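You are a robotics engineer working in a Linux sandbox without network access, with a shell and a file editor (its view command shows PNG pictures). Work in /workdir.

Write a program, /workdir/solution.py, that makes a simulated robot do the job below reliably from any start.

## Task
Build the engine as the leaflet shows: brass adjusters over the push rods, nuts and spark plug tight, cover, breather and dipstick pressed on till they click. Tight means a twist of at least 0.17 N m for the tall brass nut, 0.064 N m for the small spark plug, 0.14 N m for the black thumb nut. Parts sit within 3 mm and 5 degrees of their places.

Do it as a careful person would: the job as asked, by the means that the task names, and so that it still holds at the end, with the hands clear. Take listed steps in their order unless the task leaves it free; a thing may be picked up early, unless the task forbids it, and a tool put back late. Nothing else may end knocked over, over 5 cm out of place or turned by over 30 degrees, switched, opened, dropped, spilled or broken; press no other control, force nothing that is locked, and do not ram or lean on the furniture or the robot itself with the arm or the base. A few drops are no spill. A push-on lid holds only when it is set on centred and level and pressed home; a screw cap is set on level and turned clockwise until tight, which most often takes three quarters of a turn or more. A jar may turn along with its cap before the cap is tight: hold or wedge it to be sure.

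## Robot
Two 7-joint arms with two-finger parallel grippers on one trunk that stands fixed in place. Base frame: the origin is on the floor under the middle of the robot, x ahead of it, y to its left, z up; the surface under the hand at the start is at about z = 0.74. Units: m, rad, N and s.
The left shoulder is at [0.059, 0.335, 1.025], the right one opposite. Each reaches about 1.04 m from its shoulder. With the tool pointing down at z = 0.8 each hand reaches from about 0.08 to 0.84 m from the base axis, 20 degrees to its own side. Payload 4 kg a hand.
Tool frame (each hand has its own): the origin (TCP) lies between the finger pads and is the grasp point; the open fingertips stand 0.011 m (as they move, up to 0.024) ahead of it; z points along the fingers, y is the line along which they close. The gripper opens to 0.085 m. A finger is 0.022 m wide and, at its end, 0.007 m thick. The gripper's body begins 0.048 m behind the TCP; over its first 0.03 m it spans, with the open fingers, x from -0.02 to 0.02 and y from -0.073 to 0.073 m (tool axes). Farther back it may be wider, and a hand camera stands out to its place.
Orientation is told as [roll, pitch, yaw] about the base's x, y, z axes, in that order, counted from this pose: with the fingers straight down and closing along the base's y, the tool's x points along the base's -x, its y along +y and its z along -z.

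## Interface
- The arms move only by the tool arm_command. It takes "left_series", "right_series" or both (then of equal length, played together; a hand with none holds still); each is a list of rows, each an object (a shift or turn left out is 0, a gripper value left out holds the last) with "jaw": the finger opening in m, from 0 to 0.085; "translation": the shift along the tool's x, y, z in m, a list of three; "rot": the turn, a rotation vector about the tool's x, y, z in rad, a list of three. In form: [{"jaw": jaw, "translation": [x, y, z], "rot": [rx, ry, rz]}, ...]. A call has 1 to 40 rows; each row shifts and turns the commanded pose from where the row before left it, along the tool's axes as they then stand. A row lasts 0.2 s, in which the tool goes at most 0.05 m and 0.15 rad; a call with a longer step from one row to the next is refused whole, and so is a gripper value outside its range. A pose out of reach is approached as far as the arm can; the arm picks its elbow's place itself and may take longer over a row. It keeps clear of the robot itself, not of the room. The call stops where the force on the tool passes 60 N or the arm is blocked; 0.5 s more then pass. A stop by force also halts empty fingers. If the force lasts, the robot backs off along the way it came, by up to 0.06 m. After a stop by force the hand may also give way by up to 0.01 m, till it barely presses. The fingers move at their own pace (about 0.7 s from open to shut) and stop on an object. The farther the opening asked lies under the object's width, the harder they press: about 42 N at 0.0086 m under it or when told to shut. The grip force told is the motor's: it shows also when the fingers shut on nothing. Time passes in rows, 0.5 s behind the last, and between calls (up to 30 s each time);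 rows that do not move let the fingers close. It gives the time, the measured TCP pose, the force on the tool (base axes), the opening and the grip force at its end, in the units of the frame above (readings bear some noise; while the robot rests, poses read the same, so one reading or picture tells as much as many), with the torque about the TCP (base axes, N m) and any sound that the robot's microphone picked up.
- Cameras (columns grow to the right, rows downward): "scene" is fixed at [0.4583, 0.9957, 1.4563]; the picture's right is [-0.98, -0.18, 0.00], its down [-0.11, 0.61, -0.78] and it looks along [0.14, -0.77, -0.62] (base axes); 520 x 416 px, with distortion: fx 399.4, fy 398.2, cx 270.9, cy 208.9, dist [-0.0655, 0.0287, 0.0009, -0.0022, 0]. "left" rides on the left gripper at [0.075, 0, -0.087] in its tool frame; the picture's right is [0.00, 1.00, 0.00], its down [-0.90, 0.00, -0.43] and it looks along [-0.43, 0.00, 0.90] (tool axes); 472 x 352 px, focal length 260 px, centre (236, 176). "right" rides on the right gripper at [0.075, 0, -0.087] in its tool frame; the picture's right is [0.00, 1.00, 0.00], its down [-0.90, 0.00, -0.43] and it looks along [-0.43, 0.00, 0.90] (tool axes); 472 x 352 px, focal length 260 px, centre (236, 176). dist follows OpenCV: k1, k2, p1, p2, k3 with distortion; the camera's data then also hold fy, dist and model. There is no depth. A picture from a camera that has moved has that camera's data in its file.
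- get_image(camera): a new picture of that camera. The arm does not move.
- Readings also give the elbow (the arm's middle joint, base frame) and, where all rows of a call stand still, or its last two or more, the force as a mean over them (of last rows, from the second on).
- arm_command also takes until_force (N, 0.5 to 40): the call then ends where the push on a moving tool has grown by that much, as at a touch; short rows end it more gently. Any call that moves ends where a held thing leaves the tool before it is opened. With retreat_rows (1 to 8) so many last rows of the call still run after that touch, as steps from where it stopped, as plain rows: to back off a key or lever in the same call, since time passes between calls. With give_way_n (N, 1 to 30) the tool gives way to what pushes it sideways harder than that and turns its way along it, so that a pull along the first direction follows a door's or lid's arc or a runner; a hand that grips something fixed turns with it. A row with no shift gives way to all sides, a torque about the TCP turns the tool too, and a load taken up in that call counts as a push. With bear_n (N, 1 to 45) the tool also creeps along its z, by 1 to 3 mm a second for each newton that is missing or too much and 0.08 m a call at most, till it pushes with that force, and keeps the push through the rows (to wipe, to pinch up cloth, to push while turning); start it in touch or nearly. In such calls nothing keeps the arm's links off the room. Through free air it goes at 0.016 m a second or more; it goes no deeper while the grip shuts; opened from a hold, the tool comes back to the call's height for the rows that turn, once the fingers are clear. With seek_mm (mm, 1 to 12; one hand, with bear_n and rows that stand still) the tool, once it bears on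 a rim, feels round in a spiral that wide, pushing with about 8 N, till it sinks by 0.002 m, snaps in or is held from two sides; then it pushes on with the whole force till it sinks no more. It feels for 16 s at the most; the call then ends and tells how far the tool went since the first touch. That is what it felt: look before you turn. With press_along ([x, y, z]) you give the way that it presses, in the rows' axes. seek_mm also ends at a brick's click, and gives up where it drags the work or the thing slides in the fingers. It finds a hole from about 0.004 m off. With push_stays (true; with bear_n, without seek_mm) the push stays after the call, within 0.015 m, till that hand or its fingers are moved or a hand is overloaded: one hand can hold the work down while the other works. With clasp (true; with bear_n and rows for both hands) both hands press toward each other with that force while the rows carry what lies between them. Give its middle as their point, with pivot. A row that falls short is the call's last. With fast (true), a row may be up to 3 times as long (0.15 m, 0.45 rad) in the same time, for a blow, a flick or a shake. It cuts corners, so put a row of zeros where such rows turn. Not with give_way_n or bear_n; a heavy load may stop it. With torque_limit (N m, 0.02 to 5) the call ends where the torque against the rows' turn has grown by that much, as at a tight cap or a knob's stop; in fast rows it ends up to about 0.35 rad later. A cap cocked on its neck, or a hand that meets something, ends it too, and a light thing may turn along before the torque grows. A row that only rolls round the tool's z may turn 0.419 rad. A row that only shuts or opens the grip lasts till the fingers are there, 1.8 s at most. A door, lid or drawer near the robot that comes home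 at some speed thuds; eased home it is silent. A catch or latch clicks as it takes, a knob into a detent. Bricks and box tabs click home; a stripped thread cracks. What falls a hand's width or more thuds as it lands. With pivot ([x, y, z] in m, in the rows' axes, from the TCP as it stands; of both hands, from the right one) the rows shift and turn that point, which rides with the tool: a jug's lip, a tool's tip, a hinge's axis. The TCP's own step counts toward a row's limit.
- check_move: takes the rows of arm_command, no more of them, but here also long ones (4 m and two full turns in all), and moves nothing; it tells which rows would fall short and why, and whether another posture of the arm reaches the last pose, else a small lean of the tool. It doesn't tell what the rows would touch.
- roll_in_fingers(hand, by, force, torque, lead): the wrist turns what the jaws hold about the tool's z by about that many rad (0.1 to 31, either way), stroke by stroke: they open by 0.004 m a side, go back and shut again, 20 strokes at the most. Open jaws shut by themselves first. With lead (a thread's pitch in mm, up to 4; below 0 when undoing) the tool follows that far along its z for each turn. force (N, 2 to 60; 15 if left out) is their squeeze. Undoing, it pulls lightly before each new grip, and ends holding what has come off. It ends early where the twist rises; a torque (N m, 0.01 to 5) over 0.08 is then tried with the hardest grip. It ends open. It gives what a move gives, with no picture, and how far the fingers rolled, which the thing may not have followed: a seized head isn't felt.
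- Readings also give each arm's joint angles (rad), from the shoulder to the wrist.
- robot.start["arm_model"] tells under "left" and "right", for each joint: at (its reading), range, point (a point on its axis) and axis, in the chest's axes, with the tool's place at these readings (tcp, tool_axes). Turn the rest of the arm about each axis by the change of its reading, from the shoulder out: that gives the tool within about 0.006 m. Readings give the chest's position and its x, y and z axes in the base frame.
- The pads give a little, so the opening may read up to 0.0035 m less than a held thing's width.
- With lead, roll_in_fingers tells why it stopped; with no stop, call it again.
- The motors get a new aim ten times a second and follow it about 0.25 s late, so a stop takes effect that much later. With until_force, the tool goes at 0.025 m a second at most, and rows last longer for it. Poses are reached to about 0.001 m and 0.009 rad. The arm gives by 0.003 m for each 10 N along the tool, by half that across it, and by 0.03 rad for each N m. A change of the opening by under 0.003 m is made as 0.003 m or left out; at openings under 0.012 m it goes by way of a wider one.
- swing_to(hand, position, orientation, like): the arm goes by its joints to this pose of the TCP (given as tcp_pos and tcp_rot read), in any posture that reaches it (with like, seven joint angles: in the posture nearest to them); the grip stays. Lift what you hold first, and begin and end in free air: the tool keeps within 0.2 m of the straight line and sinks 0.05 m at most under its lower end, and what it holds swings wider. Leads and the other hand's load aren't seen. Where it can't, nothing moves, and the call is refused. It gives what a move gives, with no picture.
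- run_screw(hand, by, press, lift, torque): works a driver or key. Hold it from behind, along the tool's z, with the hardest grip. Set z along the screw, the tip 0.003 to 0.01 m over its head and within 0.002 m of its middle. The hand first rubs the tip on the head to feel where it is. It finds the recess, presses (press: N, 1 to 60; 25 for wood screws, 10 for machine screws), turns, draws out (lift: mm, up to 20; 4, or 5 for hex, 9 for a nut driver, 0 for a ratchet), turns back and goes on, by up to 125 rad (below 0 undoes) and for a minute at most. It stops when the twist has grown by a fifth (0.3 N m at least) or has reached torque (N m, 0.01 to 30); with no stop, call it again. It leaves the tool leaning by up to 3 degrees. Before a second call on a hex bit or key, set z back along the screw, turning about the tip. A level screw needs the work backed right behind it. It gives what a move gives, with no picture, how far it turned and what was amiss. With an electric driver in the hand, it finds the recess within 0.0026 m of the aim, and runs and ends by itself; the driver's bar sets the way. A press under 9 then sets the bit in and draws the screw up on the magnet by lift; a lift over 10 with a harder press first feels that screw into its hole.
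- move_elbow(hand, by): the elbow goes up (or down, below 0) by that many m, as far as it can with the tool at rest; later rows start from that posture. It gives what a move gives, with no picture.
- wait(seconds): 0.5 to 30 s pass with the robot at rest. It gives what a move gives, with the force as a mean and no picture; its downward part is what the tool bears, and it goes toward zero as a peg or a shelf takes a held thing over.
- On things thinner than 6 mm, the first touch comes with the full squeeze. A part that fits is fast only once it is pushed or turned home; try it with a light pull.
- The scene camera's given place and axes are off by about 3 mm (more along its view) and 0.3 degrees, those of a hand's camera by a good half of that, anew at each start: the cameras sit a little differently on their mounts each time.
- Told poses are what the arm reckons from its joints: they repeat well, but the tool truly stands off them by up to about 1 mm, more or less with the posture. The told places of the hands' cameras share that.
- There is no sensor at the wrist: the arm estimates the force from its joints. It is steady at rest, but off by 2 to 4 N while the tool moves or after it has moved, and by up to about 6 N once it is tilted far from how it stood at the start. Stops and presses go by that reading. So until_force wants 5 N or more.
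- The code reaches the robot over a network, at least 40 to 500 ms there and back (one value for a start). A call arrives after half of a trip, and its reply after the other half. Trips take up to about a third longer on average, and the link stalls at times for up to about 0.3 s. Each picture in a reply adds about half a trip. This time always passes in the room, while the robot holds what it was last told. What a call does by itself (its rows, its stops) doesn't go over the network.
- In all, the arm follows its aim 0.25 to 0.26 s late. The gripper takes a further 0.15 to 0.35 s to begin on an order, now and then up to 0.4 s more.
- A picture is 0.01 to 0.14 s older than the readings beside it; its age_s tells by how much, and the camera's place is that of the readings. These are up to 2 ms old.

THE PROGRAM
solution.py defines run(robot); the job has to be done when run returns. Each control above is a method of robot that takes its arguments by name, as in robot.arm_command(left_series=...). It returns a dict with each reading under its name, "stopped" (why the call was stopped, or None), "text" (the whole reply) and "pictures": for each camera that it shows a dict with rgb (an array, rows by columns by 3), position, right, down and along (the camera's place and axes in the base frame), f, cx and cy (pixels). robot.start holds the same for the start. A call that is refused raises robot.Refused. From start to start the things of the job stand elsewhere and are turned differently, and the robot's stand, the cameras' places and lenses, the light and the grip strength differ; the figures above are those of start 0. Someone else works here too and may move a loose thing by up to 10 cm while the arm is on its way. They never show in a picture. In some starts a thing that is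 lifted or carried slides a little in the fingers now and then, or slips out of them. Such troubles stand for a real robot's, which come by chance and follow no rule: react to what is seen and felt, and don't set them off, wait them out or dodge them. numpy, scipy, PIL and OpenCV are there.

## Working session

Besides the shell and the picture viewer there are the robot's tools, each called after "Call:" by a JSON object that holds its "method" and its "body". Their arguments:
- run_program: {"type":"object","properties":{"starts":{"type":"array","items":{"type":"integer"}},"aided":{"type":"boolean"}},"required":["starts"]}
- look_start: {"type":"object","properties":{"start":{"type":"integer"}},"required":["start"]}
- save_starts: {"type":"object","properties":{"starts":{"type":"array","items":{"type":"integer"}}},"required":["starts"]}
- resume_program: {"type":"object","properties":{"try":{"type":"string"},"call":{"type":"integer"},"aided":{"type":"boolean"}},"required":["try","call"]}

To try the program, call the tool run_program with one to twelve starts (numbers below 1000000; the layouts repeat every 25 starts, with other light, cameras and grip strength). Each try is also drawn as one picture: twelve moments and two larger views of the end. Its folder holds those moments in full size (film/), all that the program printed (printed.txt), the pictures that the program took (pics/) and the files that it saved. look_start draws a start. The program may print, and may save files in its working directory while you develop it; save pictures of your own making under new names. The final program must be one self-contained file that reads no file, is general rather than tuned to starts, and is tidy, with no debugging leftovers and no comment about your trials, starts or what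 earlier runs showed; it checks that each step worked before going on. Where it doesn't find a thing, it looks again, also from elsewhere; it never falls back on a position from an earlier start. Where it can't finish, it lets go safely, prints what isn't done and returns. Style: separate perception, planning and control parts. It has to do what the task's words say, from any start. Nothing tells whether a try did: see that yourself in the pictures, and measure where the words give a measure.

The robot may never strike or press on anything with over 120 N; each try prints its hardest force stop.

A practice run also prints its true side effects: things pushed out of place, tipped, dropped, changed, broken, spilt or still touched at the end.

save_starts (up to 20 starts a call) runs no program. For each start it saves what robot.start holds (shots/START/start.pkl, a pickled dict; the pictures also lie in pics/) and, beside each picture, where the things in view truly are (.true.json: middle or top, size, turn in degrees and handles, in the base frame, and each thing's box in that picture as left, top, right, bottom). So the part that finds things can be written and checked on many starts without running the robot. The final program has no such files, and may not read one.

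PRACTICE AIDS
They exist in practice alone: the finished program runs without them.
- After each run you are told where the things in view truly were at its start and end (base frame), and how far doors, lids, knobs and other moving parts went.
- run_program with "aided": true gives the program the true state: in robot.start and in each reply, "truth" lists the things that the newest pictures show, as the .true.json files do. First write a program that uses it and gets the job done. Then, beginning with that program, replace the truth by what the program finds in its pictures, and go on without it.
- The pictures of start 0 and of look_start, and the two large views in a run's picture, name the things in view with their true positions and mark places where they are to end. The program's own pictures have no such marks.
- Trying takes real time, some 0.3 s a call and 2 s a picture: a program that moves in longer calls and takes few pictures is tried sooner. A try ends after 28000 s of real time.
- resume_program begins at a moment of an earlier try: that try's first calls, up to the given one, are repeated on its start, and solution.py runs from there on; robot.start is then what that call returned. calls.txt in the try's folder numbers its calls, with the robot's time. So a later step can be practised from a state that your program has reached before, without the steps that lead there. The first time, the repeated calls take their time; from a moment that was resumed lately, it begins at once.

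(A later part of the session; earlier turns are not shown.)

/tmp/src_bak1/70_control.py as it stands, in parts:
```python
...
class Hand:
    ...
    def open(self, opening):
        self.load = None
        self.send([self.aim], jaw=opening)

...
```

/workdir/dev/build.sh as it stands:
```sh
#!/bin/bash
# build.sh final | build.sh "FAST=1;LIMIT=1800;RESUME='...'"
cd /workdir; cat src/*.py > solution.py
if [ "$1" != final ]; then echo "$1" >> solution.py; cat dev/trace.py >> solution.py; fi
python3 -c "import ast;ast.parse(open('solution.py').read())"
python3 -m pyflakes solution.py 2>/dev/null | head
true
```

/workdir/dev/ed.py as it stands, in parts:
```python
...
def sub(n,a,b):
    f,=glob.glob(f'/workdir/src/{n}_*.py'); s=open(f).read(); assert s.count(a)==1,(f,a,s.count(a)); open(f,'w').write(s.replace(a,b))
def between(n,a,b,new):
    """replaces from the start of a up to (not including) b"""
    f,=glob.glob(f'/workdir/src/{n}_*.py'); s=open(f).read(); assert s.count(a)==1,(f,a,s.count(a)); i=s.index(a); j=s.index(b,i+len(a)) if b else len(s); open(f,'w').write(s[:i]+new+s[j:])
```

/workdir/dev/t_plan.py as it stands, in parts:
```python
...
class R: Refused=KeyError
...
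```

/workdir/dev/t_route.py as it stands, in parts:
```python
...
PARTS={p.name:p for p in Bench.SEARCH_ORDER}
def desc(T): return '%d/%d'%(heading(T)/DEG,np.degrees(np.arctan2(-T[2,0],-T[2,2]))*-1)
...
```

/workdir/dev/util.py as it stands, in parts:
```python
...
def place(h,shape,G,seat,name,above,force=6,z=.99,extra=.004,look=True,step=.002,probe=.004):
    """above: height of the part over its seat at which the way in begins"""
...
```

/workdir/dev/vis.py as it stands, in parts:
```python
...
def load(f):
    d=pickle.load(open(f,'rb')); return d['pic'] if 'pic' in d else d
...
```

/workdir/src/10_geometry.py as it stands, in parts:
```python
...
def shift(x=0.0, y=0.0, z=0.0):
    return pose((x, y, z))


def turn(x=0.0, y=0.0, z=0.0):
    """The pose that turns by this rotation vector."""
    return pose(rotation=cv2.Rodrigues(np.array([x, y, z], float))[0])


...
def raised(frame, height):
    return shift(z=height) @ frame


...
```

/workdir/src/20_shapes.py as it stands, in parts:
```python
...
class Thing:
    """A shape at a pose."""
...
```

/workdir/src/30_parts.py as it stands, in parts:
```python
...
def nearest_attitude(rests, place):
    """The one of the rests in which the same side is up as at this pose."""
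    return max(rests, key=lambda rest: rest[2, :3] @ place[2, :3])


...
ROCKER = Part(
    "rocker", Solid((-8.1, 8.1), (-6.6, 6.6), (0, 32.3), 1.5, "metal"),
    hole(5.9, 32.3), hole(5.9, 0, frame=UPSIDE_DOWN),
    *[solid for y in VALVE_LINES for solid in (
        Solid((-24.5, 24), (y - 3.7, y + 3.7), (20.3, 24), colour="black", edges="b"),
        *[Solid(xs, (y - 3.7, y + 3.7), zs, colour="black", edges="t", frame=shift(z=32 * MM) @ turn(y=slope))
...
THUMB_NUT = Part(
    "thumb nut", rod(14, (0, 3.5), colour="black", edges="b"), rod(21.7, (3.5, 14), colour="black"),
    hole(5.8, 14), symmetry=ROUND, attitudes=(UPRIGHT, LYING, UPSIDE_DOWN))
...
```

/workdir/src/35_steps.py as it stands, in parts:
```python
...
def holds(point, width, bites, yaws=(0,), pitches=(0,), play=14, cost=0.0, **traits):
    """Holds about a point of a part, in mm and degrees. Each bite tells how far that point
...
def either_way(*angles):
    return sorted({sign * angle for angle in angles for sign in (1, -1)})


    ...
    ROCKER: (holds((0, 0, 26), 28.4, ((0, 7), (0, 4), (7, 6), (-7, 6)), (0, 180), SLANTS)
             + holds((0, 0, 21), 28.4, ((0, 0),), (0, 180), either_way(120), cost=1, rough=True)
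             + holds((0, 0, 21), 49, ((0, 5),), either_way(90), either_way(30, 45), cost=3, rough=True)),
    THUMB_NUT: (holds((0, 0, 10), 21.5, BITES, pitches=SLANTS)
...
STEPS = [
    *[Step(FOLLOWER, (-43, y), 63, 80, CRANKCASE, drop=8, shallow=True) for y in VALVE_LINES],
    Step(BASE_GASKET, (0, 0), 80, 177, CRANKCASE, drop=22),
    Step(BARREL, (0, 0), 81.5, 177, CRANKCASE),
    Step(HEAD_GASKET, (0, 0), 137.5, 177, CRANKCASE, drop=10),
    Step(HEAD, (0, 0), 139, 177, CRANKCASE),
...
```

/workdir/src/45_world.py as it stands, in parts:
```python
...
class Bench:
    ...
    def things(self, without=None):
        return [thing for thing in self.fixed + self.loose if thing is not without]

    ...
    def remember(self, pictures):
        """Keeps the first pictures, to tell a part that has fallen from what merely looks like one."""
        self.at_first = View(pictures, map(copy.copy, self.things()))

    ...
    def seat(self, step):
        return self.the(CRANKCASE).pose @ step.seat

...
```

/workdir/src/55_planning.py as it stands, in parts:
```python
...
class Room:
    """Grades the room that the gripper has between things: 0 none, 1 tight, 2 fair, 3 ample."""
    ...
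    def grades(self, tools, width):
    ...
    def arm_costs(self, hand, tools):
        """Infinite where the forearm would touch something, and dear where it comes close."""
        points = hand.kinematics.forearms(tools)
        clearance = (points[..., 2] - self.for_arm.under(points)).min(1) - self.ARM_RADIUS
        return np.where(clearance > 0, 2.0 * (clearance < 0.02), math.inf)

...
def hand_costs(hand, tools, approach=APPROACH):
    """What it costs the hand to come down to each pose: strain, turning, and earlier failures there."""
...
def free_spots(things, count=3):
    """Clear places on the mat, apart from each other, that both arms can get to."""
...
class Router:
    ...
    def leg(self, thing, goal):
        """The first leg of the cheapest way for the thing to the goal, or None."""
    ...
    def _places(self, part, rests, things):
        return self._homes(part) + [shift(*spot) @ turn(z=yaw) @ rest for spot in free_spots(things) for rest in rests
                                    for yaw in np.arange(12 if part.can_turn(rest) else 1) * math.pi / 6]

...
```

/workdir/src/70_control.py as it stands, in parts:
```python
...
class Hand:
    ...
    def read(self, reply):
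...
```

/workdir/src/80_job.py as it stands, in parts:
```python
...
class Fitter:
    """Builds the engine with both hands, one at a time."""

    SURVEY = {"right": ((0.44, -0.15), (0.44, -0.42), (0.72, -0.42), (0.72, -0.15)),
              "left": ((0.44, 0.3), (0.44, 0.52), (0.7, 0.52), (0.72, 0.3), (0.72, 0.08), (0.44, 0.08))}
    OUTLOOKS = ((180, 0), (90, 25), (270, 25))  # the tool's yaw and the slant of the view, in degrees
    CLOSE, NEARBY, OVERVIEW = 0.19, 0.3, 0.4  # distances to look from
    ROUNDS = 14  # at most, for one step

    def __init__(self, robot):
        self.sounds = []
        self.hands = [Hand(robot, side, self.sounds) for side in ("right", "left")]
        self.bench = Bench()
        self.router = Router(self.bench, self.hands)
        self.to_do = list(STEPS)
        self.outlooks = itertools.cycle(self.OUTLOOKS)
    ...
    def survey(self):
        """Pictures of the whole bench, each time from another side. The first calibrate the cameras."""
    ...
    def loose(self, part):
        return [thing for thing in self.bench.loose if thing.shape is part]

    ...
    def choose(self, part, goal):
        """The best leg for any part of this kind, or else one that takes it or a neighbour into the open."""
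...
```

```bash
cd /workdir && export OMP_NUM_THREADS=1 && cat > dev/t_over.py <<'E'
"""routes from every attitude of every part, lying in the open"""
exec(open('/workdir/dev/t_route.py').read().split("for s in map")[0])
import os
if 'EDIT' in os.environ: exec(os.environ['EDIT'])
want=sys.argv[1].split(',')
rng=np.random.default_rng(1)
for s in map(int,sys.argv[2:]):
    r=R(); r.start=survey(s)[0]; f=Fitter(r); B=f.bench
    for n,P in pickle.load(open(f'/tmp/bench{s}.pkl','rb')): (B.fixed if PARTS[n] in B.FIXTURES else B.loose).append(Thing(PARTS[n],P))
    B.remember([]); seen_=set()
    for step in STEPS:
        part=step.part; goal=raised(B.seat(step),step.travel); th=f.loose(part)[0]
        if any(w in part.name for w in want) and part not in seen_:
            seen_.add(part); keep={t:t.pose for t in B.loose}
            others=[t for t in f.loose(part) if t is not th]; [B.loose.remove(t) for t in others]
            for k0,rest in enumerate(part.rests):
                spot=free_spots(B.things(th))[rng.integers(3)]+[.01,.01,0]
                th.pose=shift(*spot)@turn(z=rng.uniform(0,6.3))@rest; txt='%d %s r%d:'%(s,part.name,k0)
                for k in range(6):
                    try: leg=f.choose(part,raised(goal,step.drop))
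                    except Trouble as e: txt+='NONE'; B.loose.append(th); break
                    kk=[i for i,x in enumerate(part.rests) if x is nearest_attitude(part.rests,leg.leave.resting)][0]
                    txt+=' %s%s(%s>%s w%.0f c%.0f)%s'%('' if leg.thing is th else '!'+leg.thing.shape.name,leg.hand.side[0],desc(leg.take.place@leg.hold.tool),desc(leg.leave.place@leg.hold.tool),leg.hold.width*1e3,leg.cost,'' if leg.final else 'r%d'%kk)
                    if leg.final: break
                    leg.thing.pose=leg.leave.resting
                else: txt=txt[:90]+' LOOP'
                for t,P in keep.items(): t.pose=P
                print(txt,flush=True)
            B.loose+=others
        B.loose.remove(th); B.fixed.append(Thing(part,B.seat(step)))
E
dev/build.sh "FAST=1" >/dev/null; time python3 dev/t_over.py "" 110
```

```text
110 cam follower r0: r(-31/29>179/29 w12 c2)
110 cam follower r1: l(52/-30>14/59 w12 c8)r0 r(-30/29>179/29 w12 c2)
110 base gasket r0: l(22/48>-88/48 w9 c9)r0 l(-88/0>-90/0 w9 c1)
110 barrel r0: l(62/0>-90/0 w15 c1)
110 barrel r1: r(-32/45>90/-45 w31 c9)r0 l(0/0>89/0 w15 c0)
110 barrel r2: l(18/45>-120/-45 w31 c9)r0 l(-30/0>89/0 w15 c0)
110 barrel r3: r(1/45>180/-45 w25 c10)r0 l(0/0>-90/0 w15 c0)
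110 head gasket r0: r(-75/48>-90/48 w9 c19)r0 l(90/48>-93/48 w9 c9)r0 l(86/0>89/0 w9 c1)
110 cylinder head r0: l(104/0>179/0 w48 c1)
110 brass nut r0: l(109/-30>74/59 w22 c4)
110 brass nut r1: l(3/0>29/0 w22 c0)
110 brass nut r2: r(-49/45>-60/-45 w22 c10)r0 r(-60/60>14/-29 w22 c3)
110 spark plug r0: l(94/-48>74/45 w12 c5)
110 push rod r0: r(-89/0>149/90 w6 c10)
110 rocker r0: l(-4/0>179/0 w28 c1)
110 rocker r1: r(0/0>5/0 w33 c0)r1 l(0/0>0/0 w30 c0)r1 l(0/0>0/0 w30 c0)r1 l(0/0>0/0 w30 c LOOP
110 rocker r2: l(81/-35>179/14 w28 c2)
110 rocker r3: l(15/4>29/4 w28 c5)r3 l(29/34>179/-14 w28 c2)
110 rocker r4: r(0/0>2/0 w51 c0)r4 r(-30/39>119/-29 w49 c8)r0 l(29/14>179/14 w28 c1)
110 rocker r5: r(-99/-24>-30/45 w49 c8)r0 l(-120/0>179/0 w28 c1)
110 rocker r6: r(-48/45>90/-45 w49 c9)r0 l(0/0>179/0 w28 c1)
110 rocker r7: r(-44/45>-60/-45 w49 c9)r0 l(29/14>179/14 w28 c1)
110 thumb nut r0: l(-3/0>14/0 w22 c0)
110 thumb nut r1: r(-28/-14>-75/75 w22 c5)
110 thumb nut r2: r(-49/45>-60/-45 w22 c9)r1 r(-60/60>0/-29 w22 c3)
110 rocker cover r0: l(-14/0>179/0 w48 c1)
110 rocker cover r1: l(-128/0>150/0 w48 c8)r1 r(-29/75>0/-14 w48 c4)
110 rocker cover r2: r(-52/60>0/-29 w48 c4)
110 rocker cover r3: r(3/0>-30/0 w71 c12)r3 r(-30/45>-60/-45 w71 c7)r0 l(29/14>179/14 w48 c1)
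110 rocker cover r4: l(33/45>90/-45 w71 c7)r0 l(0/0>179/0 w48 c1)
110 rocker cover r5: r(4/-45>-59/45 w48 c12)r1 r(-59/-45>179/45 w48 c4)
110 dipstick r0: r(-88/-14>-60/75 w19 c5)
110 breather r0: r(-4/14>-60/14 w28 c0)
110 breather r1: r(-113/0>-59/0 w28 c6)r1 r(-59/-45>-60/45 w28 c3)
110 breather r2: r(99/-45>-59/45 w28 c10)r1 r(-59/-45>-60/45 w28 c3)
real	0m24.863s
user	0m24.508s
sys	0m0.276s
```

```bash
cd /workdir && export OMP_NUM_THREADS=1 && cat > /tmp/t1.py <<'E'
exec(open('/workdir/dev/t_route.py').read().split("for s in map")[0])
s=110
r=R(); r.start=survey(s)[0]; f=Fitter(r); B=f.bench
for n,P in pickle.load(open(f'/tmp/bench{s}.pkl','rb')): (B.fixed if PARTS[n] in B.FIXTURES else B.loose).append(Thing(PARTS[n],P))
B.remember([])
room=Room(B.things())
for p in (120,117,115):
  H=holds((0, 0, 21), 28.4, ((0, 0),), (0, 180), either_way(p), cost=1, rough=True)
  for k in (1,2,3):
    places=f.router._places(ROCKER,[ROCKER.rests[k]],B.things())
    tools=(np.array(places)[:,None]@np.array([h.tool for h in H])).reshape(-1,4,4)
    tools=tools[tools[:,2,2]<.05]
    g=room.grades(tools,.0284)
    print(p,k,len(tools),np.bincount(g),[(np.isfinite(hand_costs(h,tools[g>0])).sum(),np.isfinite(hand_costs(h,tools[g>0])+room.arm_costs(h,tools[g>0])).sum()) for h in f.hands] if g.any() else '')
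E
python3 /tmp/t1.py; cat src/45_world.py
```

```text
120 1 144 [88  0  6 50] [(np.int64(14), np.int64(14)), (np.int64(6), np.int64(6))]
120 2 72 [47  1 24] [(np.int64(5), np.int64(5)), (np.int64(1), np.int64(1))]
120 3 72 [72] 
117 1 144 [92  4 48] [(np.int64(12), np.int64(12)), (np.int64(2), np.int64(2))]
117 2 72 [46  1 25] [(np.int64(6), np.int64(6)), (np.int64(1), np.int64(1))]
117 3 72 [46  1 25] [(np.int64(6), np.int64(6)), (np.int64(1), np.int64(1))]
115 1 144 [94  2 48] [(np.int64(10), np.int64(10)), (np.int64(2), np.int64(2))]
115 2 72 [44  1  3 24] [(np.int64(6), np.int64(6)), (np.int64(2), np.int64(1))]
115 3 72 [45  2  1 24] [(np.int64(6), np.int64(6)), (np.int64(2), np.int64(1))]


class HeightMap:
    """How high the things reach at each place of the bench, each grown sideways by a margin."""

    CORNER, EXTENT = np.array([0.1, -0.8]), np.array([1.0, 1.7])

    def __init__(self, things, margin, floor=TABLE):
        self.cell = max(margin / 4, MM)
        self.heights = np.full((self.EXTENT / self.cell).astype(int), floor, np.float32)
        for thing in things:
            points = apply(thing.pose, thing.shape.skin)
            np.maximum.at(self.heights, self._cells(points), points[:, 2].astype(np.float32))
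        size = 2 * round(margin / self.cell) + 1
        disc = cv2.getStructuringElement(cv2.MORPH_ELLIPSE if size > 3 else cv2.MORPH_RECT, (size, size))
        self.heights = cv2.dilate(self.heights, disc)

    def _cells(self, points):
        return tuple(np.clip(((points[..., axis] - self.CORNER[axis]) / self.cell).astype(np.int32),
                             0, self.heights.shape[axis] - 1) for axis in (0, 1))

    def under(self, points):
        return self.heights[self._cells(points)]

    def clearance(self, frames, points):
        """For each of the frames, how far its points stay above the things."""
        frames = np.asarray(frames, np.float32).reshape(-1, 4, 4)
        least = [np.zeros(0)]
        for first in range(0, len(frames), 100):
            batch = frames[first:first + 100]
            placed = points.astype(np.float32) @ batch[:, :3, :3].transpose(0, 2, 1) + batch[:, None, :3, 3]
            least.append((placed[..., 2] - self.under(placed)).min(1))
        return np.concatenate(least)


@dataclass
class Area:
    """Where to search: this far to each side of a middle."""
    middle: np.ndarray
    spans: tuple


class Bench:
    """What is known to be where, and how pictures bring that up to date."""

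    MAT = Area(np.array([0.61, 0.05]), (0.39, 0.68))
    FIXTURES = (CRANKCASE, LEAFLET, RACK, GASKET_REST)
    SEARCH_ORDER = (CRANKCASE, LEAFLET, RACK, *GASKETS, GASKET_REST, BARREL, HEAD, COVER, SPARK_PLUG, PUSH_ROD,
                    BREATHER, DIPSTICK, NUT, ROCKER, THUMB_NUT, FOLLOWER)
    SURE, DOUBTFUL, FAINT = 0.55, 0.4, 0.33  # scores of sightings

    def __init__(self):
        self.fixed, self.loose = [], []
        self.dismissed = []  # where things have been taken from, or were not borne out
        self.mirages = []  # sightings that a close look has just refuted
        self.at_first = View([])  # how the bench looked before the work began

    def things(self, without=None):
        return [thing for thing in self.fixed + self.loose if thing is not without]

    def the(self, part):
        """The fixture or the fitted part of this kind."""
        return next((thing for thing in self.fixed if thing.shape is part), None)

    def missing(self):
        """How many of each part are neither fitted nor known to lie somewhere."""
        return KIT - Counter(thing.shape for thing in self.things())

    def sockets(self, part):
        """The poses in which a part of this kind may stand in the rack."""
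        rack = self.the(RACK)
        return [rack.pose @ socket for socket in RACKED[part][0]] if rack and part in RACKED else []

    def is_racked(self, thing):
        return any(gap(socket, thing.pose)[0] < MM for socket in self.sockets(thing.shape))

    def forget(self, thing):
        """Takes a loose thing off the list; sightings at its place count for less from now on."""
        self.loose.remove(thing)
        self.dismissed.append(Thing(thing.shape, thing.pose))

    # --- Finding things ---

    def search(self, pictures, area=MAT, thorough=False):
        """Adds what is missing, as far as the pictures show it in this area, and gives what it added.
        A thorough search takes in the fixtures' low parts too, and is slower to reject a sighting."""
        known = self.things()
        for part in self.SEARCH_ORDER:
            count = int(not self.the(part)) if part in self.FIXTURES else self.missing()[part]
            for sighting in self._sightings(part, count, pictures, area, thorough) if count else ():
                thing = Thing(part, sighting.pose)
                worth = sighting.score if thorough else self._credit(part, sighting)
                if count and worth > self.FAINT and not self._overlaps(thing):
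                    (self.fixed if part in self.FIXTURES else self.loose).append(thing)
                    count -= 1
        return [thing for thing in self.loose if thing not in known]

    def remember(self, pictures):
        """Keeps the first pictures, to tell a part that has fallen from what merely looks like one."""
        self.at_first = View(pictures, map(copy.copy, self.things()))

    def _sightings(self, part, count, pictures, area, thorough):
        """Sightings of the part, the best first; other attitudes than the usual one are tried at need."""
        def ranks(sightings, bonus):
            credible = (sighting for sighting in sightings if not self._is_mirage(part, sighting, thorough))
            return [(self._credit(part, one) + bonus, one) for one in self._enough(part, count, credible)]

        things = self.things()
        view = View([picture.discounted(things) for picture in pictures], things)
        spots, rests = self._spots(part, area, things, 6 * MM * thorough), self._rests(part)
        if self.sockets(part):
            usual = (View(pictures, things).best_for(part, socket).judge(part, socket) for socket in self.sockets(part))
        else:
            usual = view.search(part, rests.pop(0), spots, count + 20)
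        ranked = ranks(usual, 0.15)
        count -= sum(rank > self.SURE + 0.15 for rank, _ in ranked)
        for rest in rests if count > 0 else ():
            ranked += ranks(view.search(part, rest, spots, count + 12), 0)
        return [sighting for _, sighting in sorted(ranked, key=lambda pair: -pair[0])]

    @staticmethod
    def _rests(part):
        return [raised(UPRIGHT, GASKET_LEVEL)] * (part in GASKETS) + part.rests

    def _enough(self, part, count, sightings):
        """The sightings up to where this many are sure and a few more have been compared."""
        taken = []
        for sighting in sightings:
            taken.append(sighting)
            if len(taken) > count + 2 and sum(self._credit(part, one) > self.SURE for one in taken) >= count:
                break
        return taken

    def _is_mirage(self, part, sighting, thorough):
        """Whether the sighting is impossible or refuted, or showed at first too, when all such parts were elsewhere."""
        seen = Thing(part, sighting.pose)
        if self._overlaps(seen) or any(map(seen.is_like, self.mirages)):
            return True
        parts = [thing for thing in self.at_first.things if thing.shape in KIT]
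        all_seen = 0 < sum(thing.shape is part for thing in parts) == KIT[part]
        trusted = thorough and sighting.score > self.SURE
        if trusted or not all_seen or any(thing.distance(seen.middle) < 0.01 for thing in parts):
            return False
        before = self.at_first.best_for(part, sighting.pose).settle(part, sighting.pose, 2 * MM, 0.05)
        return before.score > 0.6 * sighting.score

    def _credit(self, part, sighting):
        return sighting.score - 0.15 * sum(map(Thing(part, sighting.pose).is_like, self.dismissed))

    def _spots(self, part, area, things, height):
        """Places in the area where the part could lie between the things, or on them up to this height."""
        spots = np.array([*area.middle[:2], TABLE]) + grid(area.spans, np.clip(part.radius / 7, 2.5 * MM, 12 * MM))
        supports = [thing for thing in things
                    if part not in self.FIXTURES and (thing.shape is not GASKET_REST or part not in GASKETS)]
        spots[:, 2] = HeightMap(supports, MM).under(spots)
        on_mat = (np.abs(spots[:, :2] - self.MAT.middle) <= self.MAT.spans).all(1)
        spots = spots[on_mat & (spots[:, 2] < TABLE + height + MM)]
        leaflet = self.the(LEAFLET)
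        return spots[leaflet.distance(spots) > 8 * MM] if leaflet else spots

    def _overlaps(self, thing):
        points = apply(raised(thing.pose, MM), some_of(thing.shape.skin, 200))
        others = self.loose if self.is_racked(thing) else self.things()
        return any(np.mean(other.distance(points) < 0) > 0.2 for other in others)

    # --- Keeping track of things ---

    def in_view(self, picture, share=0.8):
        """The loose things of which the picture should show this much."""
        return [thing for thing in self.loose
                if picture.share_of(thing.shape, thing.pose, self.things(without=thing)) > share]

    def review(self, thing, pictures, reach=6 * MM, either_way=False, least=DOUBTFUL):
        """Corrects the pose of a loose thing if the pictures show it within reach, and then gives the
        sighting. What stands in the rack is mostly hidden by it, and is left for the fingers to confirm."""
        part, view = thing.shape, View(pictures, self.things(without=thing))
        if self.is_racked(thing):
            self.refine(thing, pictures)
            return view.judge(part, thing.pose)
        if either_way:
            sighting = view.identify(part, thing.pose, reach)
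        else:
            sighting = view.settle(part, thing.pose, reach, reach / part.radius)
        if sighting.score < least:
            return None
        thing.pose = sighting.pose
        return sighting

    def reconsider(self, thing, pictures):
        """Works out anew, from pictures of several sides, how a thing lies that may have fallen.
        True if they bear it out; otherwise it is forgotten."""
        part, things = thing.shape, self.things(without=thing)
        rough, view = View([picture.discounted(things) for picture in pictures], things), View(pictures, things)
        spots = self._spots(part, Area(thing.middle, (0.01 + part.radius / 2,) * 2), things, thing.lowest - TABLE)
        places = [thing.pose] + [sighting.pose for rest in self._rests(part)
                                 for sighting in rough.search(part, rest, spots, 3)]
        best = max((view.judge(part, place) for place in places), key=lambda sighting: sighting.score)
        propped = view.settle_freely(part, best.pose)
        racked = self.is_racked(Thing(part, best.pose))
        if propped.score > best.score + 0.06 and not racked:
            best = propped
        if best.score > (self.SURE if racked else self.DOUBTFUL):
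            thing.pose = best.pose
        else:
            self.loose.remove(thing)
            self.mirages.append(thing)
        return thing in self.loose

    def refine(self, thing, pictures):
        """Fits the pose of a thing to the pictures. What stands in the rack goes by the rack."""
        racked = list(filter(self.is_racked, self.loose))
        leader, riders = (self.the(RACK), racked) if thing in racked else (thing, [])
        view = View(pictures, self.things(without=leader))
        freedom = (3 * MM, 3 * MM, 0, 0, 0, 0.03 * leader.shape.can_turn(leader.pose))
        correction = view.fit(leader.shape, leader.pose, freedom) @ inverse(leader.pose)
        for moved in (leader, *riders):
            moved.pose = correction @ moved.pose

    # --- The engine ---

    def locate_engine(self, pictures):
        """Corrects the engine's pose by close pictures. True if they bear it out."""
        engine = self.the(CRANKCASE)
        sighting = View(pictures, self.things(without=engine)).home_in(CRANKCASE, engine.pose, 12 * MM)
        engine.pose = sighting.pose
        self.refine(engine, pictures)
        return sighting.score > self.SURE

    def seat(self, step):
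        return self.the(CRANKCASE).pose @ step.seat

    def drift(self, host, picture, others=()):
        """The small shift from where the host is held to be to where this picture shows it."""
        thing = self.the(host)
        view = View([picture], [*self.things(without=thing), *others])
        seen = view.fit(host, thing.pose, (0.7 * MM, 0.7 * MM, 0.3 * MM, 0, 0, 0.004))
        return seen @ inverse(thing.pose)

    def sight_at(self, part, places, pictures):
        """The best sighting of the part close to one of these poses on the engine."""
        view = View(pictures, self.things())
        freedom = (MM, MM, 2 * MM, 0.01, 0.01, 0.03 * part.can_turn(places[0]))
        return max((view.judge(part, view.fit(part, place, freedom)) for place in places),
                   key=lambda sighting: sighting.score)
```

```bash
cd /workdir && export OMP_NUM_THREADS=1 && cp -r src /tmp/src_bak7 && cat dev/ed.py && python3 - <<'E'
exec(open('/workdir/dev/ed.py').read())
sub(35,'''             + holds((0, 0, 21), 28.4, ((0, 0),), (0, 180), either_way(120), cost=1, rough=True)
             + holds((0, 0, 21), 49, ((0, 5),), either_way(90), either_way(30, 45), cost=3, rough=True)),''',
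'''             + holds((0, 0, 21), 28.4, ((0, 0),), (0, 180), either_way(117), cost=1, rough=True)
             + holds((0, 0, 26), 28.4, ((0, 3),), (0, 180), (165, 180, 195), cost=1, rough=True)
             + holds((0, 0, 21), 49, ((0, 5),), either_way(90), either_way(30, 45, 75, 90), cost=3, rough=True)),''')
sub(80,'ROUNDS = 14','ROUNDS = 20')
E
dev/build.sh "FAST=1" >/dev/null; time python3 dev/t_over.py "rocker" 110 101 102 103 104 105| grep -v cover
```

```text
import glob
def sub(n,a,b):
    f,=glob.glob(f'/workdir/src/{n}_*.py'); s=open(f).read(); assert s.count(a)==1,(f,a,s.count(a)); open(f,'w').write(s.replace(a,b))
def between(n,a,b,new):
    """replaces from the start of a up to (not including) b"""
    f,=glob.glob(f'/workdir/src/{n}_*.py'); s=open(f).read(); assert s.count(a)==1,(f,a,s.count(a)); i=s.index(a); j=s.index(b,i+len(a)) if b else len(s); open(f,'w').write(s[:i]+new+s[j:])
110 rocker r0: l(163/14>179/14 w28 c2)
110 rocker r1: l(52/0>0/0 w28 c1)r1 l(0/0>0/0 w28 c1)r1 l(0/0>0/0 w28 c1)r1 l(0/0>0/0 w28  LOOP
110 rocker r2: r(112/35>0/-14 w28 c2)
110 rocker r3: r(-27/4>0/4 w28 c5)r3 l(0/34>179/-14 w28 c2)
110 rocker r4: l(57/24>90/-45 w49 c9)r0 l(0/0>179/0 w28 c1)
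110 rocker r5: r(-71/39>-60/-29 w49 c9)r0 l(29/14>179/14 w28 c1)
110 rocker r6: r(1/0>-30/21 w49 c14)r4 r(-30/-24>-60/45 w49 c8)r0 l(29/14>179/14 w28 c1)
110 rocker r7: r(104/-45>-30/45 w49 c9)r0 l(-120/0>179/0 w28 c1)
101 rocker r0: l(-4/0>179/0 w28 c1)
101 rocker r1: l(-5/0>0/0 w28 c1)r1 r(0/0>0/0 w28 c1)r1 r(0/0>0/0 w28 c1)r1 r(0/0>0/0 w28  LOOP
101 rocker r2: l(81/-35>179/14 w28 c2)
101 rocker r3: l(15/4>29/4 w28 c5)r3 l(29/34>179/-14 w28 c2)
101 rocker r4: r(-32/-6>-30/-6 w49 c14)r4 r(-30/39>-90/-29 w49 c8)r0 l(0/0>0/0 w28 c1)
101 rocker r5: r(-99/-24>-60/45 w49 c8)r0 l(29/0>0/0 w28 c1)
101 rocker r6: r(-48/45>-90/-45 w49 c9)r0 l(0/0>0/0 w28 c1)
101 rocker r7: r(-44/45>-90/-45 w49 c9)r0 l(0/0>179/0 w28 c1)
102 rocker r0: l(93/0>0/0 w28 c2)
102 rocker r1: r(-56/0>0/0 w28 c1)r1 r(0/0>0/0 w28 c1)r1 r(0/0>0/0 w28 c1)r1 r(0/0>0/0 w28 LOOP
102 rocker r2: l(4/-20>-179/29 w28 c3)
102 rocker r3: l(-88/-49>0/0 w28 c4)
102 rocker r4: l(25/-24>30/45 w49 c8)r0 l(119/0>-179/0 w28 c1)
102 rocker r5: r(-23/24>-90/-45 w49 c9)r0 l(0/0>-179/0 w28 c1)
102 rocker r6: r(-20/45>-90/-45 w49 c9)r0 l(0/0>0/0 w28 c1)
102 rocker r7: l(-160/-45>60/45 w49 c10)r0 r(-30/14>-179/14 w28 c1)
103 rocker r0: l(121/0>179/0 w28 c1)
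103 rocker r1: r(-78/0>0/0 w28 c1)r1 r(0/0>0/0 w28 c1)r1 r(0/0>0/0 w28 c1)r1 r(0/0>0/0 w28 LOOP
103 rocker r2: l(-129/35>0/-14 w28 c2)
103 rocker r3: r(-69/-49>0/0 w28 c4)
103 rocker r4: r(-35/-6>-30/-6 w49 c14)r4 r(-30/39>-90/-29 w49 c8)r0 l(0/0>0/0 w28 c1)
103 rocker r5: l(84/-24>29/45 w49 c8)r0 r(-60/14>179/14 w28 c1)
103 rocker r6: l(62/14>29/-6 w49 c14)r4 l(29/39>60/-29 w49 c8)r0 r(-30/14>179/14 w28 c1)
103 rocker r7: r(-57/14>-30/-6 w49 c14)r5 r(-30/39>-60/-29 w49 c8)r0 l(29/14>179/14 w28 c1)
104 rocker r0: l(-157/0>-179/0 w28 c2)
104 rocker r1: l(117/0>0/0 w28 c1)r1 r(0/0>0/0 w28 c1)r1 r(0/0>0/0 w28 c1)r1 r(0/0>0/0 w28 LOOP
104 rocker r2: r(-44/-5>-179/45 w28 c3)
104 rocker r3: r(-65/34>0/-14 w28 c5)r0 l(0/0>-179/0 w28 c1)
104 rocker r4: r(-25/39>119/-29 w49 c8)r0 l(29/14>-179/14 w28 c1)
104 rocker r5: l(53/-24>60/45 w49 c11)r0 l(-30/0>-179/0 w28 c1)
104 rocker r6: r(4/14>-30/-6 w49 c14)r4 r(-30/39>119/-29 w49 c8)r0 l(29/14>-179/14 w28 c1)
104 rocker r7: l(62/-45>60/45 w49 c10)r0 l(-30/0>-179/0 w28 c1)
105 rocker r0: l(16/0>-179/0 w28 c1)
105 rocker r1: l(70/0>0/0 w28 c1)r1 l(0/0>0/0 w28 c1)r1 l(0/0>0/0 w28 c1)r1 l(0/0>0/0 w28  LOOP
105 rocker r2: r(-92/-20>-179/29 w28 c3)
105 rocker r3: l(92/-49>0/0 w28 c3)
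105 rocker r4: r(3/-6>-60/-6 w49 c14)r4 r(-60/39>-90/-29 w49 c8)r0 r(0/0>0/0 w28 c1)
105 rocker r5: l(5/-6>59/-6 w49 c14)r5 l(59/39>90/-29 w49 c8)r0 r(0/0>0/0 w28 c1)
105 rocker r6: r(-43/14>-60/-6 w49 c14)r4 r(-60/39>-90/-29 w49 c8)r0 r(0/0>0/0 w28 c1)
105 rocker r7: l(45/-45>60/45 w49 c11)r0 r(150/0>0/0 w28 c1)
real	1m19.243s
user	1m18.243s
sys	0m0.960s
```

```bash
cd /workdir && export OMP_NUM_THREADS=1 && python3 - <<'E'
exec(open('/workdir/dev/ed.py').read())
between(35,'             + holds((0, 0, 21), 28.4, ((0, 0),)','    THUMB_NUT: (holds',
'''             + holds((0, 0, 8), 13.2, ((0, 4),), (0, 180), (180,), cost=1, rough=True)
             + holds((0, 0, 8), 16.2, ((0, 4),), either_way(90), either_way(135), cost=1, rough=True)
             + holds((0, 0, 21), 49, ((0, 5),), either_way(90), either_way(30, 45, 75), cost=3, rough=True)),
''')
E
dev/build.sh "FAST=1" >/dev/null; time python3 dev/t_over.py "rocker" 110 101 102 103 104 105| grep -v cover | grep "r[14567]:"; cat dev/x_tumble.py; cat dev/build.sh
```

```text
110 rocker r1: r(-37/45>-60/-45 w16 c15)r6 r(-60/45>90/-45 w49 c9)r0 l(0/0>179/0 w28 c1)
110 rocker r4: l(57/24>90/-45 w49 c9)r0 l(0/0>179/0 w28 c1)
110 rocker r5: r(-71/39>-60/-29 w49 c9)r0 l(29/14>179/14 w28 c1)
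110 rocker r6: r(1/-14>-30/6 w49 c14)r4 r(-30/-24>-60/45 w49 c8)r0 l(29/14>179/14 w28 c1)
110 rocker r7: r(104/-45>-30/45 w49 c9)r0 l(-120/0>179/0 w28 c1)
101 rocker r1: r(84/-45>-60/45 w16 c17)r6 r(-60/-45>-60/45 w49 c10)r0 l(29/14>179/14 w28 c1)
101 rocker r4: r(-32/-6>-30/-6 w49 c14)r4 r(-30/39>-90/-29 w49 c8)r0 l(0/0>0/0 w28 c1)
101 rocker r5: r(-99/-24>-60/45 w49 c8)r0 l(29/0>0/0 w28 c1)
101 rocker r6: r(-48/45>-90/-45 w49 c9)r0 l(0/0>0/0 w28 c1)
101 rocker r7: r(-44/45>-90/-45 w49 c9)r0 l(0/0>179/0 w28 c1)
102 rocker r1: l(-146/45>90/-45 w16 c17)r6 r(-90/-45>-60/45 w49 c9)r0 l(29/14>-179/14 w28 c1)
102 rocker r4: l(25/-24>30/45 w49 c8)r0 l(119/0>-179/0 w28 c1)
102 rocker r5: r(-23/24>-90/-45 w49 c9)r0 l(0/0>-179/0 w28 c1)
102 rocker r6: r(-20/45>-90/-45 w49 c9)r0 l(0/0>0/0 w28 c1)
102 rocker r7: l(-160/-45>60/45 w49 c10)r0 r(-30/14>-179/14 w28 c1)
103 rocker r1: r(-78/0>0/0 w13 c19)r1 r(-90/-45>-60/45 w16 c15)r6 r(-60/-45>-60/45 w49 c9)r0 l(29/14>179/14 w28 c1)
103 rocker r4: r(-35/-6>-30/-6 w49 c14)r4 r(-30/39>-90/-29 w49 c8)r0 l(0/0>0/0 w28 c1)
103 rocker r5: l(84/-24>29/45 w49 c8)r0 r(-60/14>179/14 w28 c1)
103 rocker r6: l(62/14>29/-6 w49 c14)r4 l(29/39>60/-29 w49 c8)r0 r(-30/14>179/14 w28 c1)
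103 rocker r7: r(-57/14>-30/-6 w49 c14)r5 r(-30/39>-60/-29 w49 c8)r0 l(29/14>179/14 w28 c1)
104 rocker r1: r(-152/-45>-60/45 w16 c15)r7 r(-60/-45>-30/45 w49 c9)r0 l(-120/0>-179/0 w28 c1)
104 rocker r4: r(-25/39>119/-29 w49 c8)r0 l(29/14>-179/14 w28 c1)
104 rocker r5: l(53/-24>60/45 w49 c11)r0 l(-30/0>-179/0 w28 c1)
104 rocker r6: r(4/14>-30/-6 w49 c14)r4 r(-30/39>119/-29 w49 c8)r0 l(29/14>-179/14 w28 c1)
104 rocker r7: l(62/-45>60/45 w49 c10)r0 l(-30/0>-179/0 w28 c1)
105 rocker r1: r(160/-45>-60/45 w16 c16)r6 r(-60/-45>-60/45 w49 c10)r0 r(-150/0>0/0 w28 c1)
105 rocker r4: r(3/-6>-60/-6 w49 c14)r4 r(-60/39>-90/-29 w49 c8)r0 r(0/0>0/0 w28 c1)
105 rocker r5: l(5/-6>59/-6 w49 c14)r5 l(59/39>90/-29 w49 c8)r0 r(0/0>0/0 w28 c1)
105 rocker r6: r(-43/14>-60/-6 w49 c14)r4 r(-60/39>-90/-29 w49 c8)r0 r(0/0>0/0 w28 c1)
105 rocker r7: l(45/-45>60/45 w49 c11)r0 r(150/0>0/0 w28 c1)
import random as _rn
_rng = _rn.Random()
def _tr(name): return [t for t in _S['truth'] or [] if name in t['name']]
def _xb(f):
    for hand in f.hands:
        with suppress(Trouble): hand.swing_home()
    f.get_acquainted(); _S['f'] = f
    b = f.bench; _log('missing', b.missing())
    # barrel: lay it on a side, forget it, and let the program stand it up again
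    step = STEPS[3]; goal = b.seat(step)
    for k in _rng.sample((1, 2, 3), 2):
        try:
            th, = f.loose(BARREL); things = b.things(without=th); room = Room(things)
            places = [shift(*s) @ turn(z=_rng.uniform(0, 6.3)) @ BARREL.rests[k] for s in free_spots(things) for _ in range(2)]
            leg = f.router._cheapest(th, Grips(BARREL, HOLDS[BARREL], [th.pose], room, f.hands), Grips(BARREL, HOLDS[BARREL], places, room, f.hands))
            _log('X lay', k, _leg(leg))
            if not leg: continue
            f.pick_up(leg, f.study(leg)); f.set_down(leg, leg.leave); site = th.middle; b.loose.remove(th)
            for _ in range(4):
                try:
                    f.look_for(BARREL, site); leg = f.choose(BARREL, goal)
                    if leg.final: f.study(leg); _log('X barrel OK', _tr('barrel')); break
                    site = f.carry(step)
                except Trouble as e: _log('X trouble', e); site = site if e.site is None else e.site
        except (Trouble, ValueError) as e: _log('X trouble', e); break
    # rocker: drop it again and again
    th, = f.loose(ROCKER); c = th.middle; b.loose.remove(th); spot = free_spots(b.things())[0]
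    for k in range(10):
        try:
            h = f.go_and_see(f.hands, c, 0.3, math.pi, 0); h.picture()
            if not _tr('rocker assembly'): _log('X lost'); break
            t = _tr('rocker assembly')[0]; c = np.array(t['centre']); _log('X rocker', t)
            if k: f.look_round(None, c, 0.205)
            tools = upright_tools([*c[:2], TABLE + 0.029]); gr = Room(b.things()).grades(tools, 0.07)
            cost, h, tool = min(((hand_costs(h, tools[i:i + 1])[0] + Room.COSTS[gr[i]] + _rng.random(), h, tools[i]) for h in f.hands for i in range(24)), key=lambda x: x[0])
            if np.isinf(cost): _log('X no room'); break
            f.travel(h, raised(tool, 0.05), 0.075); h.lower(tool, step=4 * MM); h.send([h.aim], jaw=0); _log('X w', h.opening); h.rise()
            f.travel(h, tool_pose(spot + UP * _rng.uniform(0.08, 0.16), heading(tool), _rng.uniform(-.3, .8))); h.send([h.aim] * 3, jaw=0.085); c = spot
        except Trouble as e: _log('X trouble', e)
Fitter.build = _xb
#!/bin/bash
# build.sh final | build.sh "FAST=1;LIMIT=1800;RESUME='...'"
cd /workdir; cat src/*.py > solution.py
if [ "$1" != final ]; then echo "$1" >> solution.py; cat dev/trace.py >> solution.py; fi
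python3 -c "import ast;ast.parse(open('solution.py').read())"
python3 -m pyflakes solution.py 2>/dev/null | head
true
real	0m58.937s
user	0m58.003s
sys	0m0.773s
```

```bash
cd /workdir && cat src/70_control.py
```

```text
# =============================================================================
# Control: one arm with its gripper and camera.
# =============================================================================

def rows_through(poses):
    """The rows that take the tool from the first of the poses through the others."""
    steps = [inverse(before) @ after for before, after in zip(poses, poses[1:])]
    return [{"translation": step[:3, 3].tolist(), "rot": rotation_vector(step).tolist()} for step in steps]


class Hand:
    """Moves one tool through poses of the base frame and keeps its latest readings."""

    ROWS_PER_CALL = 40
    SQUEEZE = 10 * MM
    TOUCH = 5  # N

    def __init__(self, robot, side, sounds):
        self.robot, self.side, self.sounds = robot, side, sounds
        self.kinematics, self.camera = Kinematics(robot.start, side), Camera()
        self.load, self.jaw = None, FULLY_OPEN
        self.failures = []  # poses at which this hand did not succeed
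        self.read(robot.start)

    def call(self, control, **arguments):
        try:
            reply = getattr(self.robot, control)(**arguments)
        except self.robot.Refused as refusal:
            raise Trouble(f"{control} was refused: {refusal}") from refusal
        self.sounds.append(str(reply.get("heard", "")))
        return reply

    def read(self, reply):
        def reading(name):
            return np.array(reply[f"{self.side}_{name}"], float)
        facing = Rotation.from_euler("xyz", reading("tcp_rot")).as_matrix()
        self.pose = self.aim = pose(reading("tcp_pos"), facing) @ FINGERS_DOWN
        self.opening = float(reading("grip_width"))
        self.joints = reading("joint angles")
        self.stopped = reply.get("stopped") or ""
        if self.load and ("left the tool" in self.stopped or self.opening < self.jaw + MM):
            load, self.load = self.load, None
            raise Trouble(f"the {load.shape.name} slipped out", apply(self.pose, load.middle))

    @property
    def height(self):
        return self.pose[2, 3]

    def shot(self):
        return self.call("get_image", camera=self.side)["pictures"][self.side]

    def picture(self):
        return self.camera.picture(self.shot(), self.opening)

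    # --- Moves ---

    def send(self, poses, jaw=None, **options):
        """One call through these poses. True if it ran to its end and the tool followed."""
        rows = rows_through([self.aim, *poses])
        if jaw is not None:
            rows[0]["jaw"] = self.jaw = float(np.clip(jaw, 0, FULLY_OPEN))
        self.read(self.call("arm_command", **{f"{self.side}_series": rows}, **options))
        distance, angle = gap(poses[-1], self.pose)
        followed = not self.stopped and distance < 3.5 * MM and angle < 0.05
        if followed:  # the arm lands with some scatter, so its readings count only in part
            self.aim = glide(poses[-1], self.pose, distance / 1.5 + 1e-9, math.inf)[0]
        return followed

    def can_follow(self, poses):
        chosen = np.linspace(len(poses) - 1, 0, min(len(poses), self.ROWS_PER_CALL)).round().astype(int)[::-1]
        rows = rows_through([self.aim, *(poses[k] for k in chosen)])
        return "fall short" not in self.call("check_move", **{f"{self.side}_series": rows})["text"]

    def follow(self, poses, jaw=None):
        """Goes through free air along these poses and comes to rest at the last."""
        poses = np.array([*poses, poses[-1]])
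        for batch in np.array_split(poses, math.ceil(len(poses) / self.ROWS_PER_CALL)):
            if not self.send(batch, jaw):
                distance, angle = gap(batch[-1], self.pose)
                if self.stopped or distance > 15 * MM or angle > 0.1:
                    self.failures.append(poses[-1])
                    raise Trouble(f"the {self.side} arm fell short: {self.stopped or 'out of reach'}")
                self.send(glide(self.aim, batch[-1]) + [batch[-1]])
            jaw = None

    def move(self, target):
        self.follow(glide(self.aim, target, 0.015))

    def rise(self, height=APPROACH):
        """Goes straight up, as far as the arm can."""
        top = raised(self.aim, height)
        self.send(glide(self.aim, top, 0.012) + [top])

    def lower(self, target, step=1.25 * MM, force=TOUCH):
        """Goes down to the target, or until it touches something. True if it got there."""
        for _ in range(12):
            poses, before = glide(self.aim, target, step), self.height
            if self.send(poses[:self.ROWS_PER_CALL], until_force=force):
                if len(poses) <= self.ROWS_PER_CALL:
                    return True
            elif self.height > before - MM:  # a stop that a second push gets past was no touch
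                break
        return False

    def lift_elbow(self):
        sag = self.kinematics.elbow_sag(self.pose, self.joints)
        if sag > 0.035:
            self.read(self.call("move_elbow", hand=self.side, by=min(sag - 0.005, 0.3)))

    def swing_home(self):
        """Goes, high over the things, to its parking place and into its usual posture."""
        home = raised(self.kinematics.parking, 0.03)
        if self.height < home[2, 3]:
            self.rise(home[2, 3] - self.height)
        if self.height < home[2, 3] - 0.02:
            self.send(glide(self.aim, straightened(at_height(self.aim, home[2, 3]))))
        if self.height < home[2, 3] - 0.02:
            raise Trouble(f"the {self.side} arm cannot get clear")
        facing = Rotation.from_matrix((home @ FINGERS_DOWN)[:3, :3]).as_euler("xyz")
        self.read(self.call("swing_to", hand=self.side, position=home[:3, 3].tolist(), orientation=facing.tolist(),
                            like=self.kinematics.solve(home)[0][0].tolist()))

    # --- Gripping ---

    def grasp(self, part, hold, tool):
        """Comes down on the part, for which the tool should stand at this pose, grips it and lifts it."""
        self.lower(raised(hold.entry(tool), 8 * MM), step=4 * MM, force=8)
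        self.lower(raised(tool, -2.5 * MM * hold.grazing), step=MM if hold.grazing else 2 * MM)
        if self.height > tool[2, 3] + 2.5 * MM:
            raise Trouble(f"the fingers met something at the {part.name}", tool[:3, 3])
        self.send([raised(self.aim, -0.8 * MM * hold.grazing)], jaw=0 if hold.rough else hold.width - self.SQUEEZE)
        if self.opening < 3 * MM or not hold.rough and abs(self.opening - hold.width) > 2 * MM:
            raise Trouble(f"the fingers did not close on the {part.name} as they should", tool[:3, 3])
        error = inverse(self.pose) @ tool
        slack = shift(error[0, 3], 0, error[2, 3]) @ turn(y=rotation_vector(error)[1])
        held = slack @ inverse(hold.tool)
        self.load = Load(part, held, apply(held, hold.point), -self.pose[2, :3])
        self.rise()
        if self.stopped:
            raise Trouble(f"the {part.name} does not come up", tool[:3, 3])

    def release(self, hold, opening):
        """Opens the fingers and takes them out and straight up."""
        self.load = None
        self.send([self.aim], jaw=opening)
        if hold.reach_in:
            self.lower(hold.entry(self.aim), step=4 * MM)
        self.rise()

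    # --- Fitting by feel ---

    def gauge(self, mouth):
        """Sets the load on the rim beside its hole, and gives the mouth's pose at the height felt there."""
        beside = pose([*HoleHunt(mouth).beside, mouth[2, 3]], mouth[:3, :3])
        self.move(at_height(beside, self.aim[2, 3]))
        self.lower(raised(beside, 5 * MM), step=2.5 * MM)
        touched, rim = not self.lower(raised(beside, -10 * MM)), self.height
        self.move(raised(self.aim, 3 * MM))
        return at_height(mouth, rim) if touched else mouth

    def ease_in(self, mouth, depth, push):
        """Takes the load down by depth from the pose where its way in begins, and by up to push
        beyond. Where it comes down on a rim, it feels for the hole. True if it went in."""
        self.move(at_height(mouth, self.aim[2, 3]))
        self.lower(raised(mouth, 2 * MM), step=2.5 * MM)
        for _ in range(3):
            self.lower(raised(mouth, -depth - push))
            if mouth[2, 3] - self.height > min(depth - 2.5 * MM, max(8 * MM, depth - 10 * MM)):
                return True
            if not self._feel_for_hole(mouth):
                break
            mouth = pose([*self.pose[:2, 3], mouth[2, 3]], mouth[:3, :3])
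        return False

    def _feel_for_hole(self, centre, taps=30):
        """Taps round the centre until the load sinks. True if it does."""
        hunt, first = HoleHunt(centre), self.pose[:3, 3]
        self._tap(centre, hunt.beside, first[2])
        rim = max(self.height, first[2])
        hunt.miss(first[:2], rim - first[2])
        for _ in range(taps):
            self._tap(centre, hunt.next_try(), rim)
            if self.height < rim - 3 * MM:
                return True
            hunt.miss(self.pose[:2, 3], rim - self.height)
        return False

    def _tap(self, facing, spot, rim):
        above = pose([*spot, rim + 2.5 * MM], facing[:3, :3])
        lifted_off = at_height(self.aim, above[2, 3])
        self.send(glide(self.aim, lifted_off) + glide(lifted_off, above) + [above])
        self.send(glide(self.aim, at_height(above, rim - 4.5 * MM), MM), until_force=self.TOUCH)

    # --- Fastening ---

    def screw(self, torque):
        """Turns what is between the fingers clockwise until the twist has risen to the torque
        twice running. Gives how far it turned, and whether it did rise so."""
        turned, stalls = 0.0, 0
        for _ in range(6):
            reply = self.call("roll_in_fingers", hand=self.side, by=2 if stalls else 15,
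                              lead=THREAD_PITCH / MM, torque=torque)
            self.read(reply)
            turned += float(reply.get("fingers rolled", 0))
            stalls = stalls + 1 if "rose to the torque" in reply["text"] else 0
            if stalls == 2 or "hold nothing" in reply["text"]:
                break
        return turned, stalls == 2

    def heard_click(self):
        return any(word in sound for sound in self.sounds for word in ("snap", "click"))

    def press(self):
        """Presses ever harder on what is under the fingertips until it clicks, and backs off."""
        for force in (15, 25, 35, 45):
            if not self.heard_click():
                self.send([self.aim] * 5, bear_n=force)
        self.rise(0.08)
```

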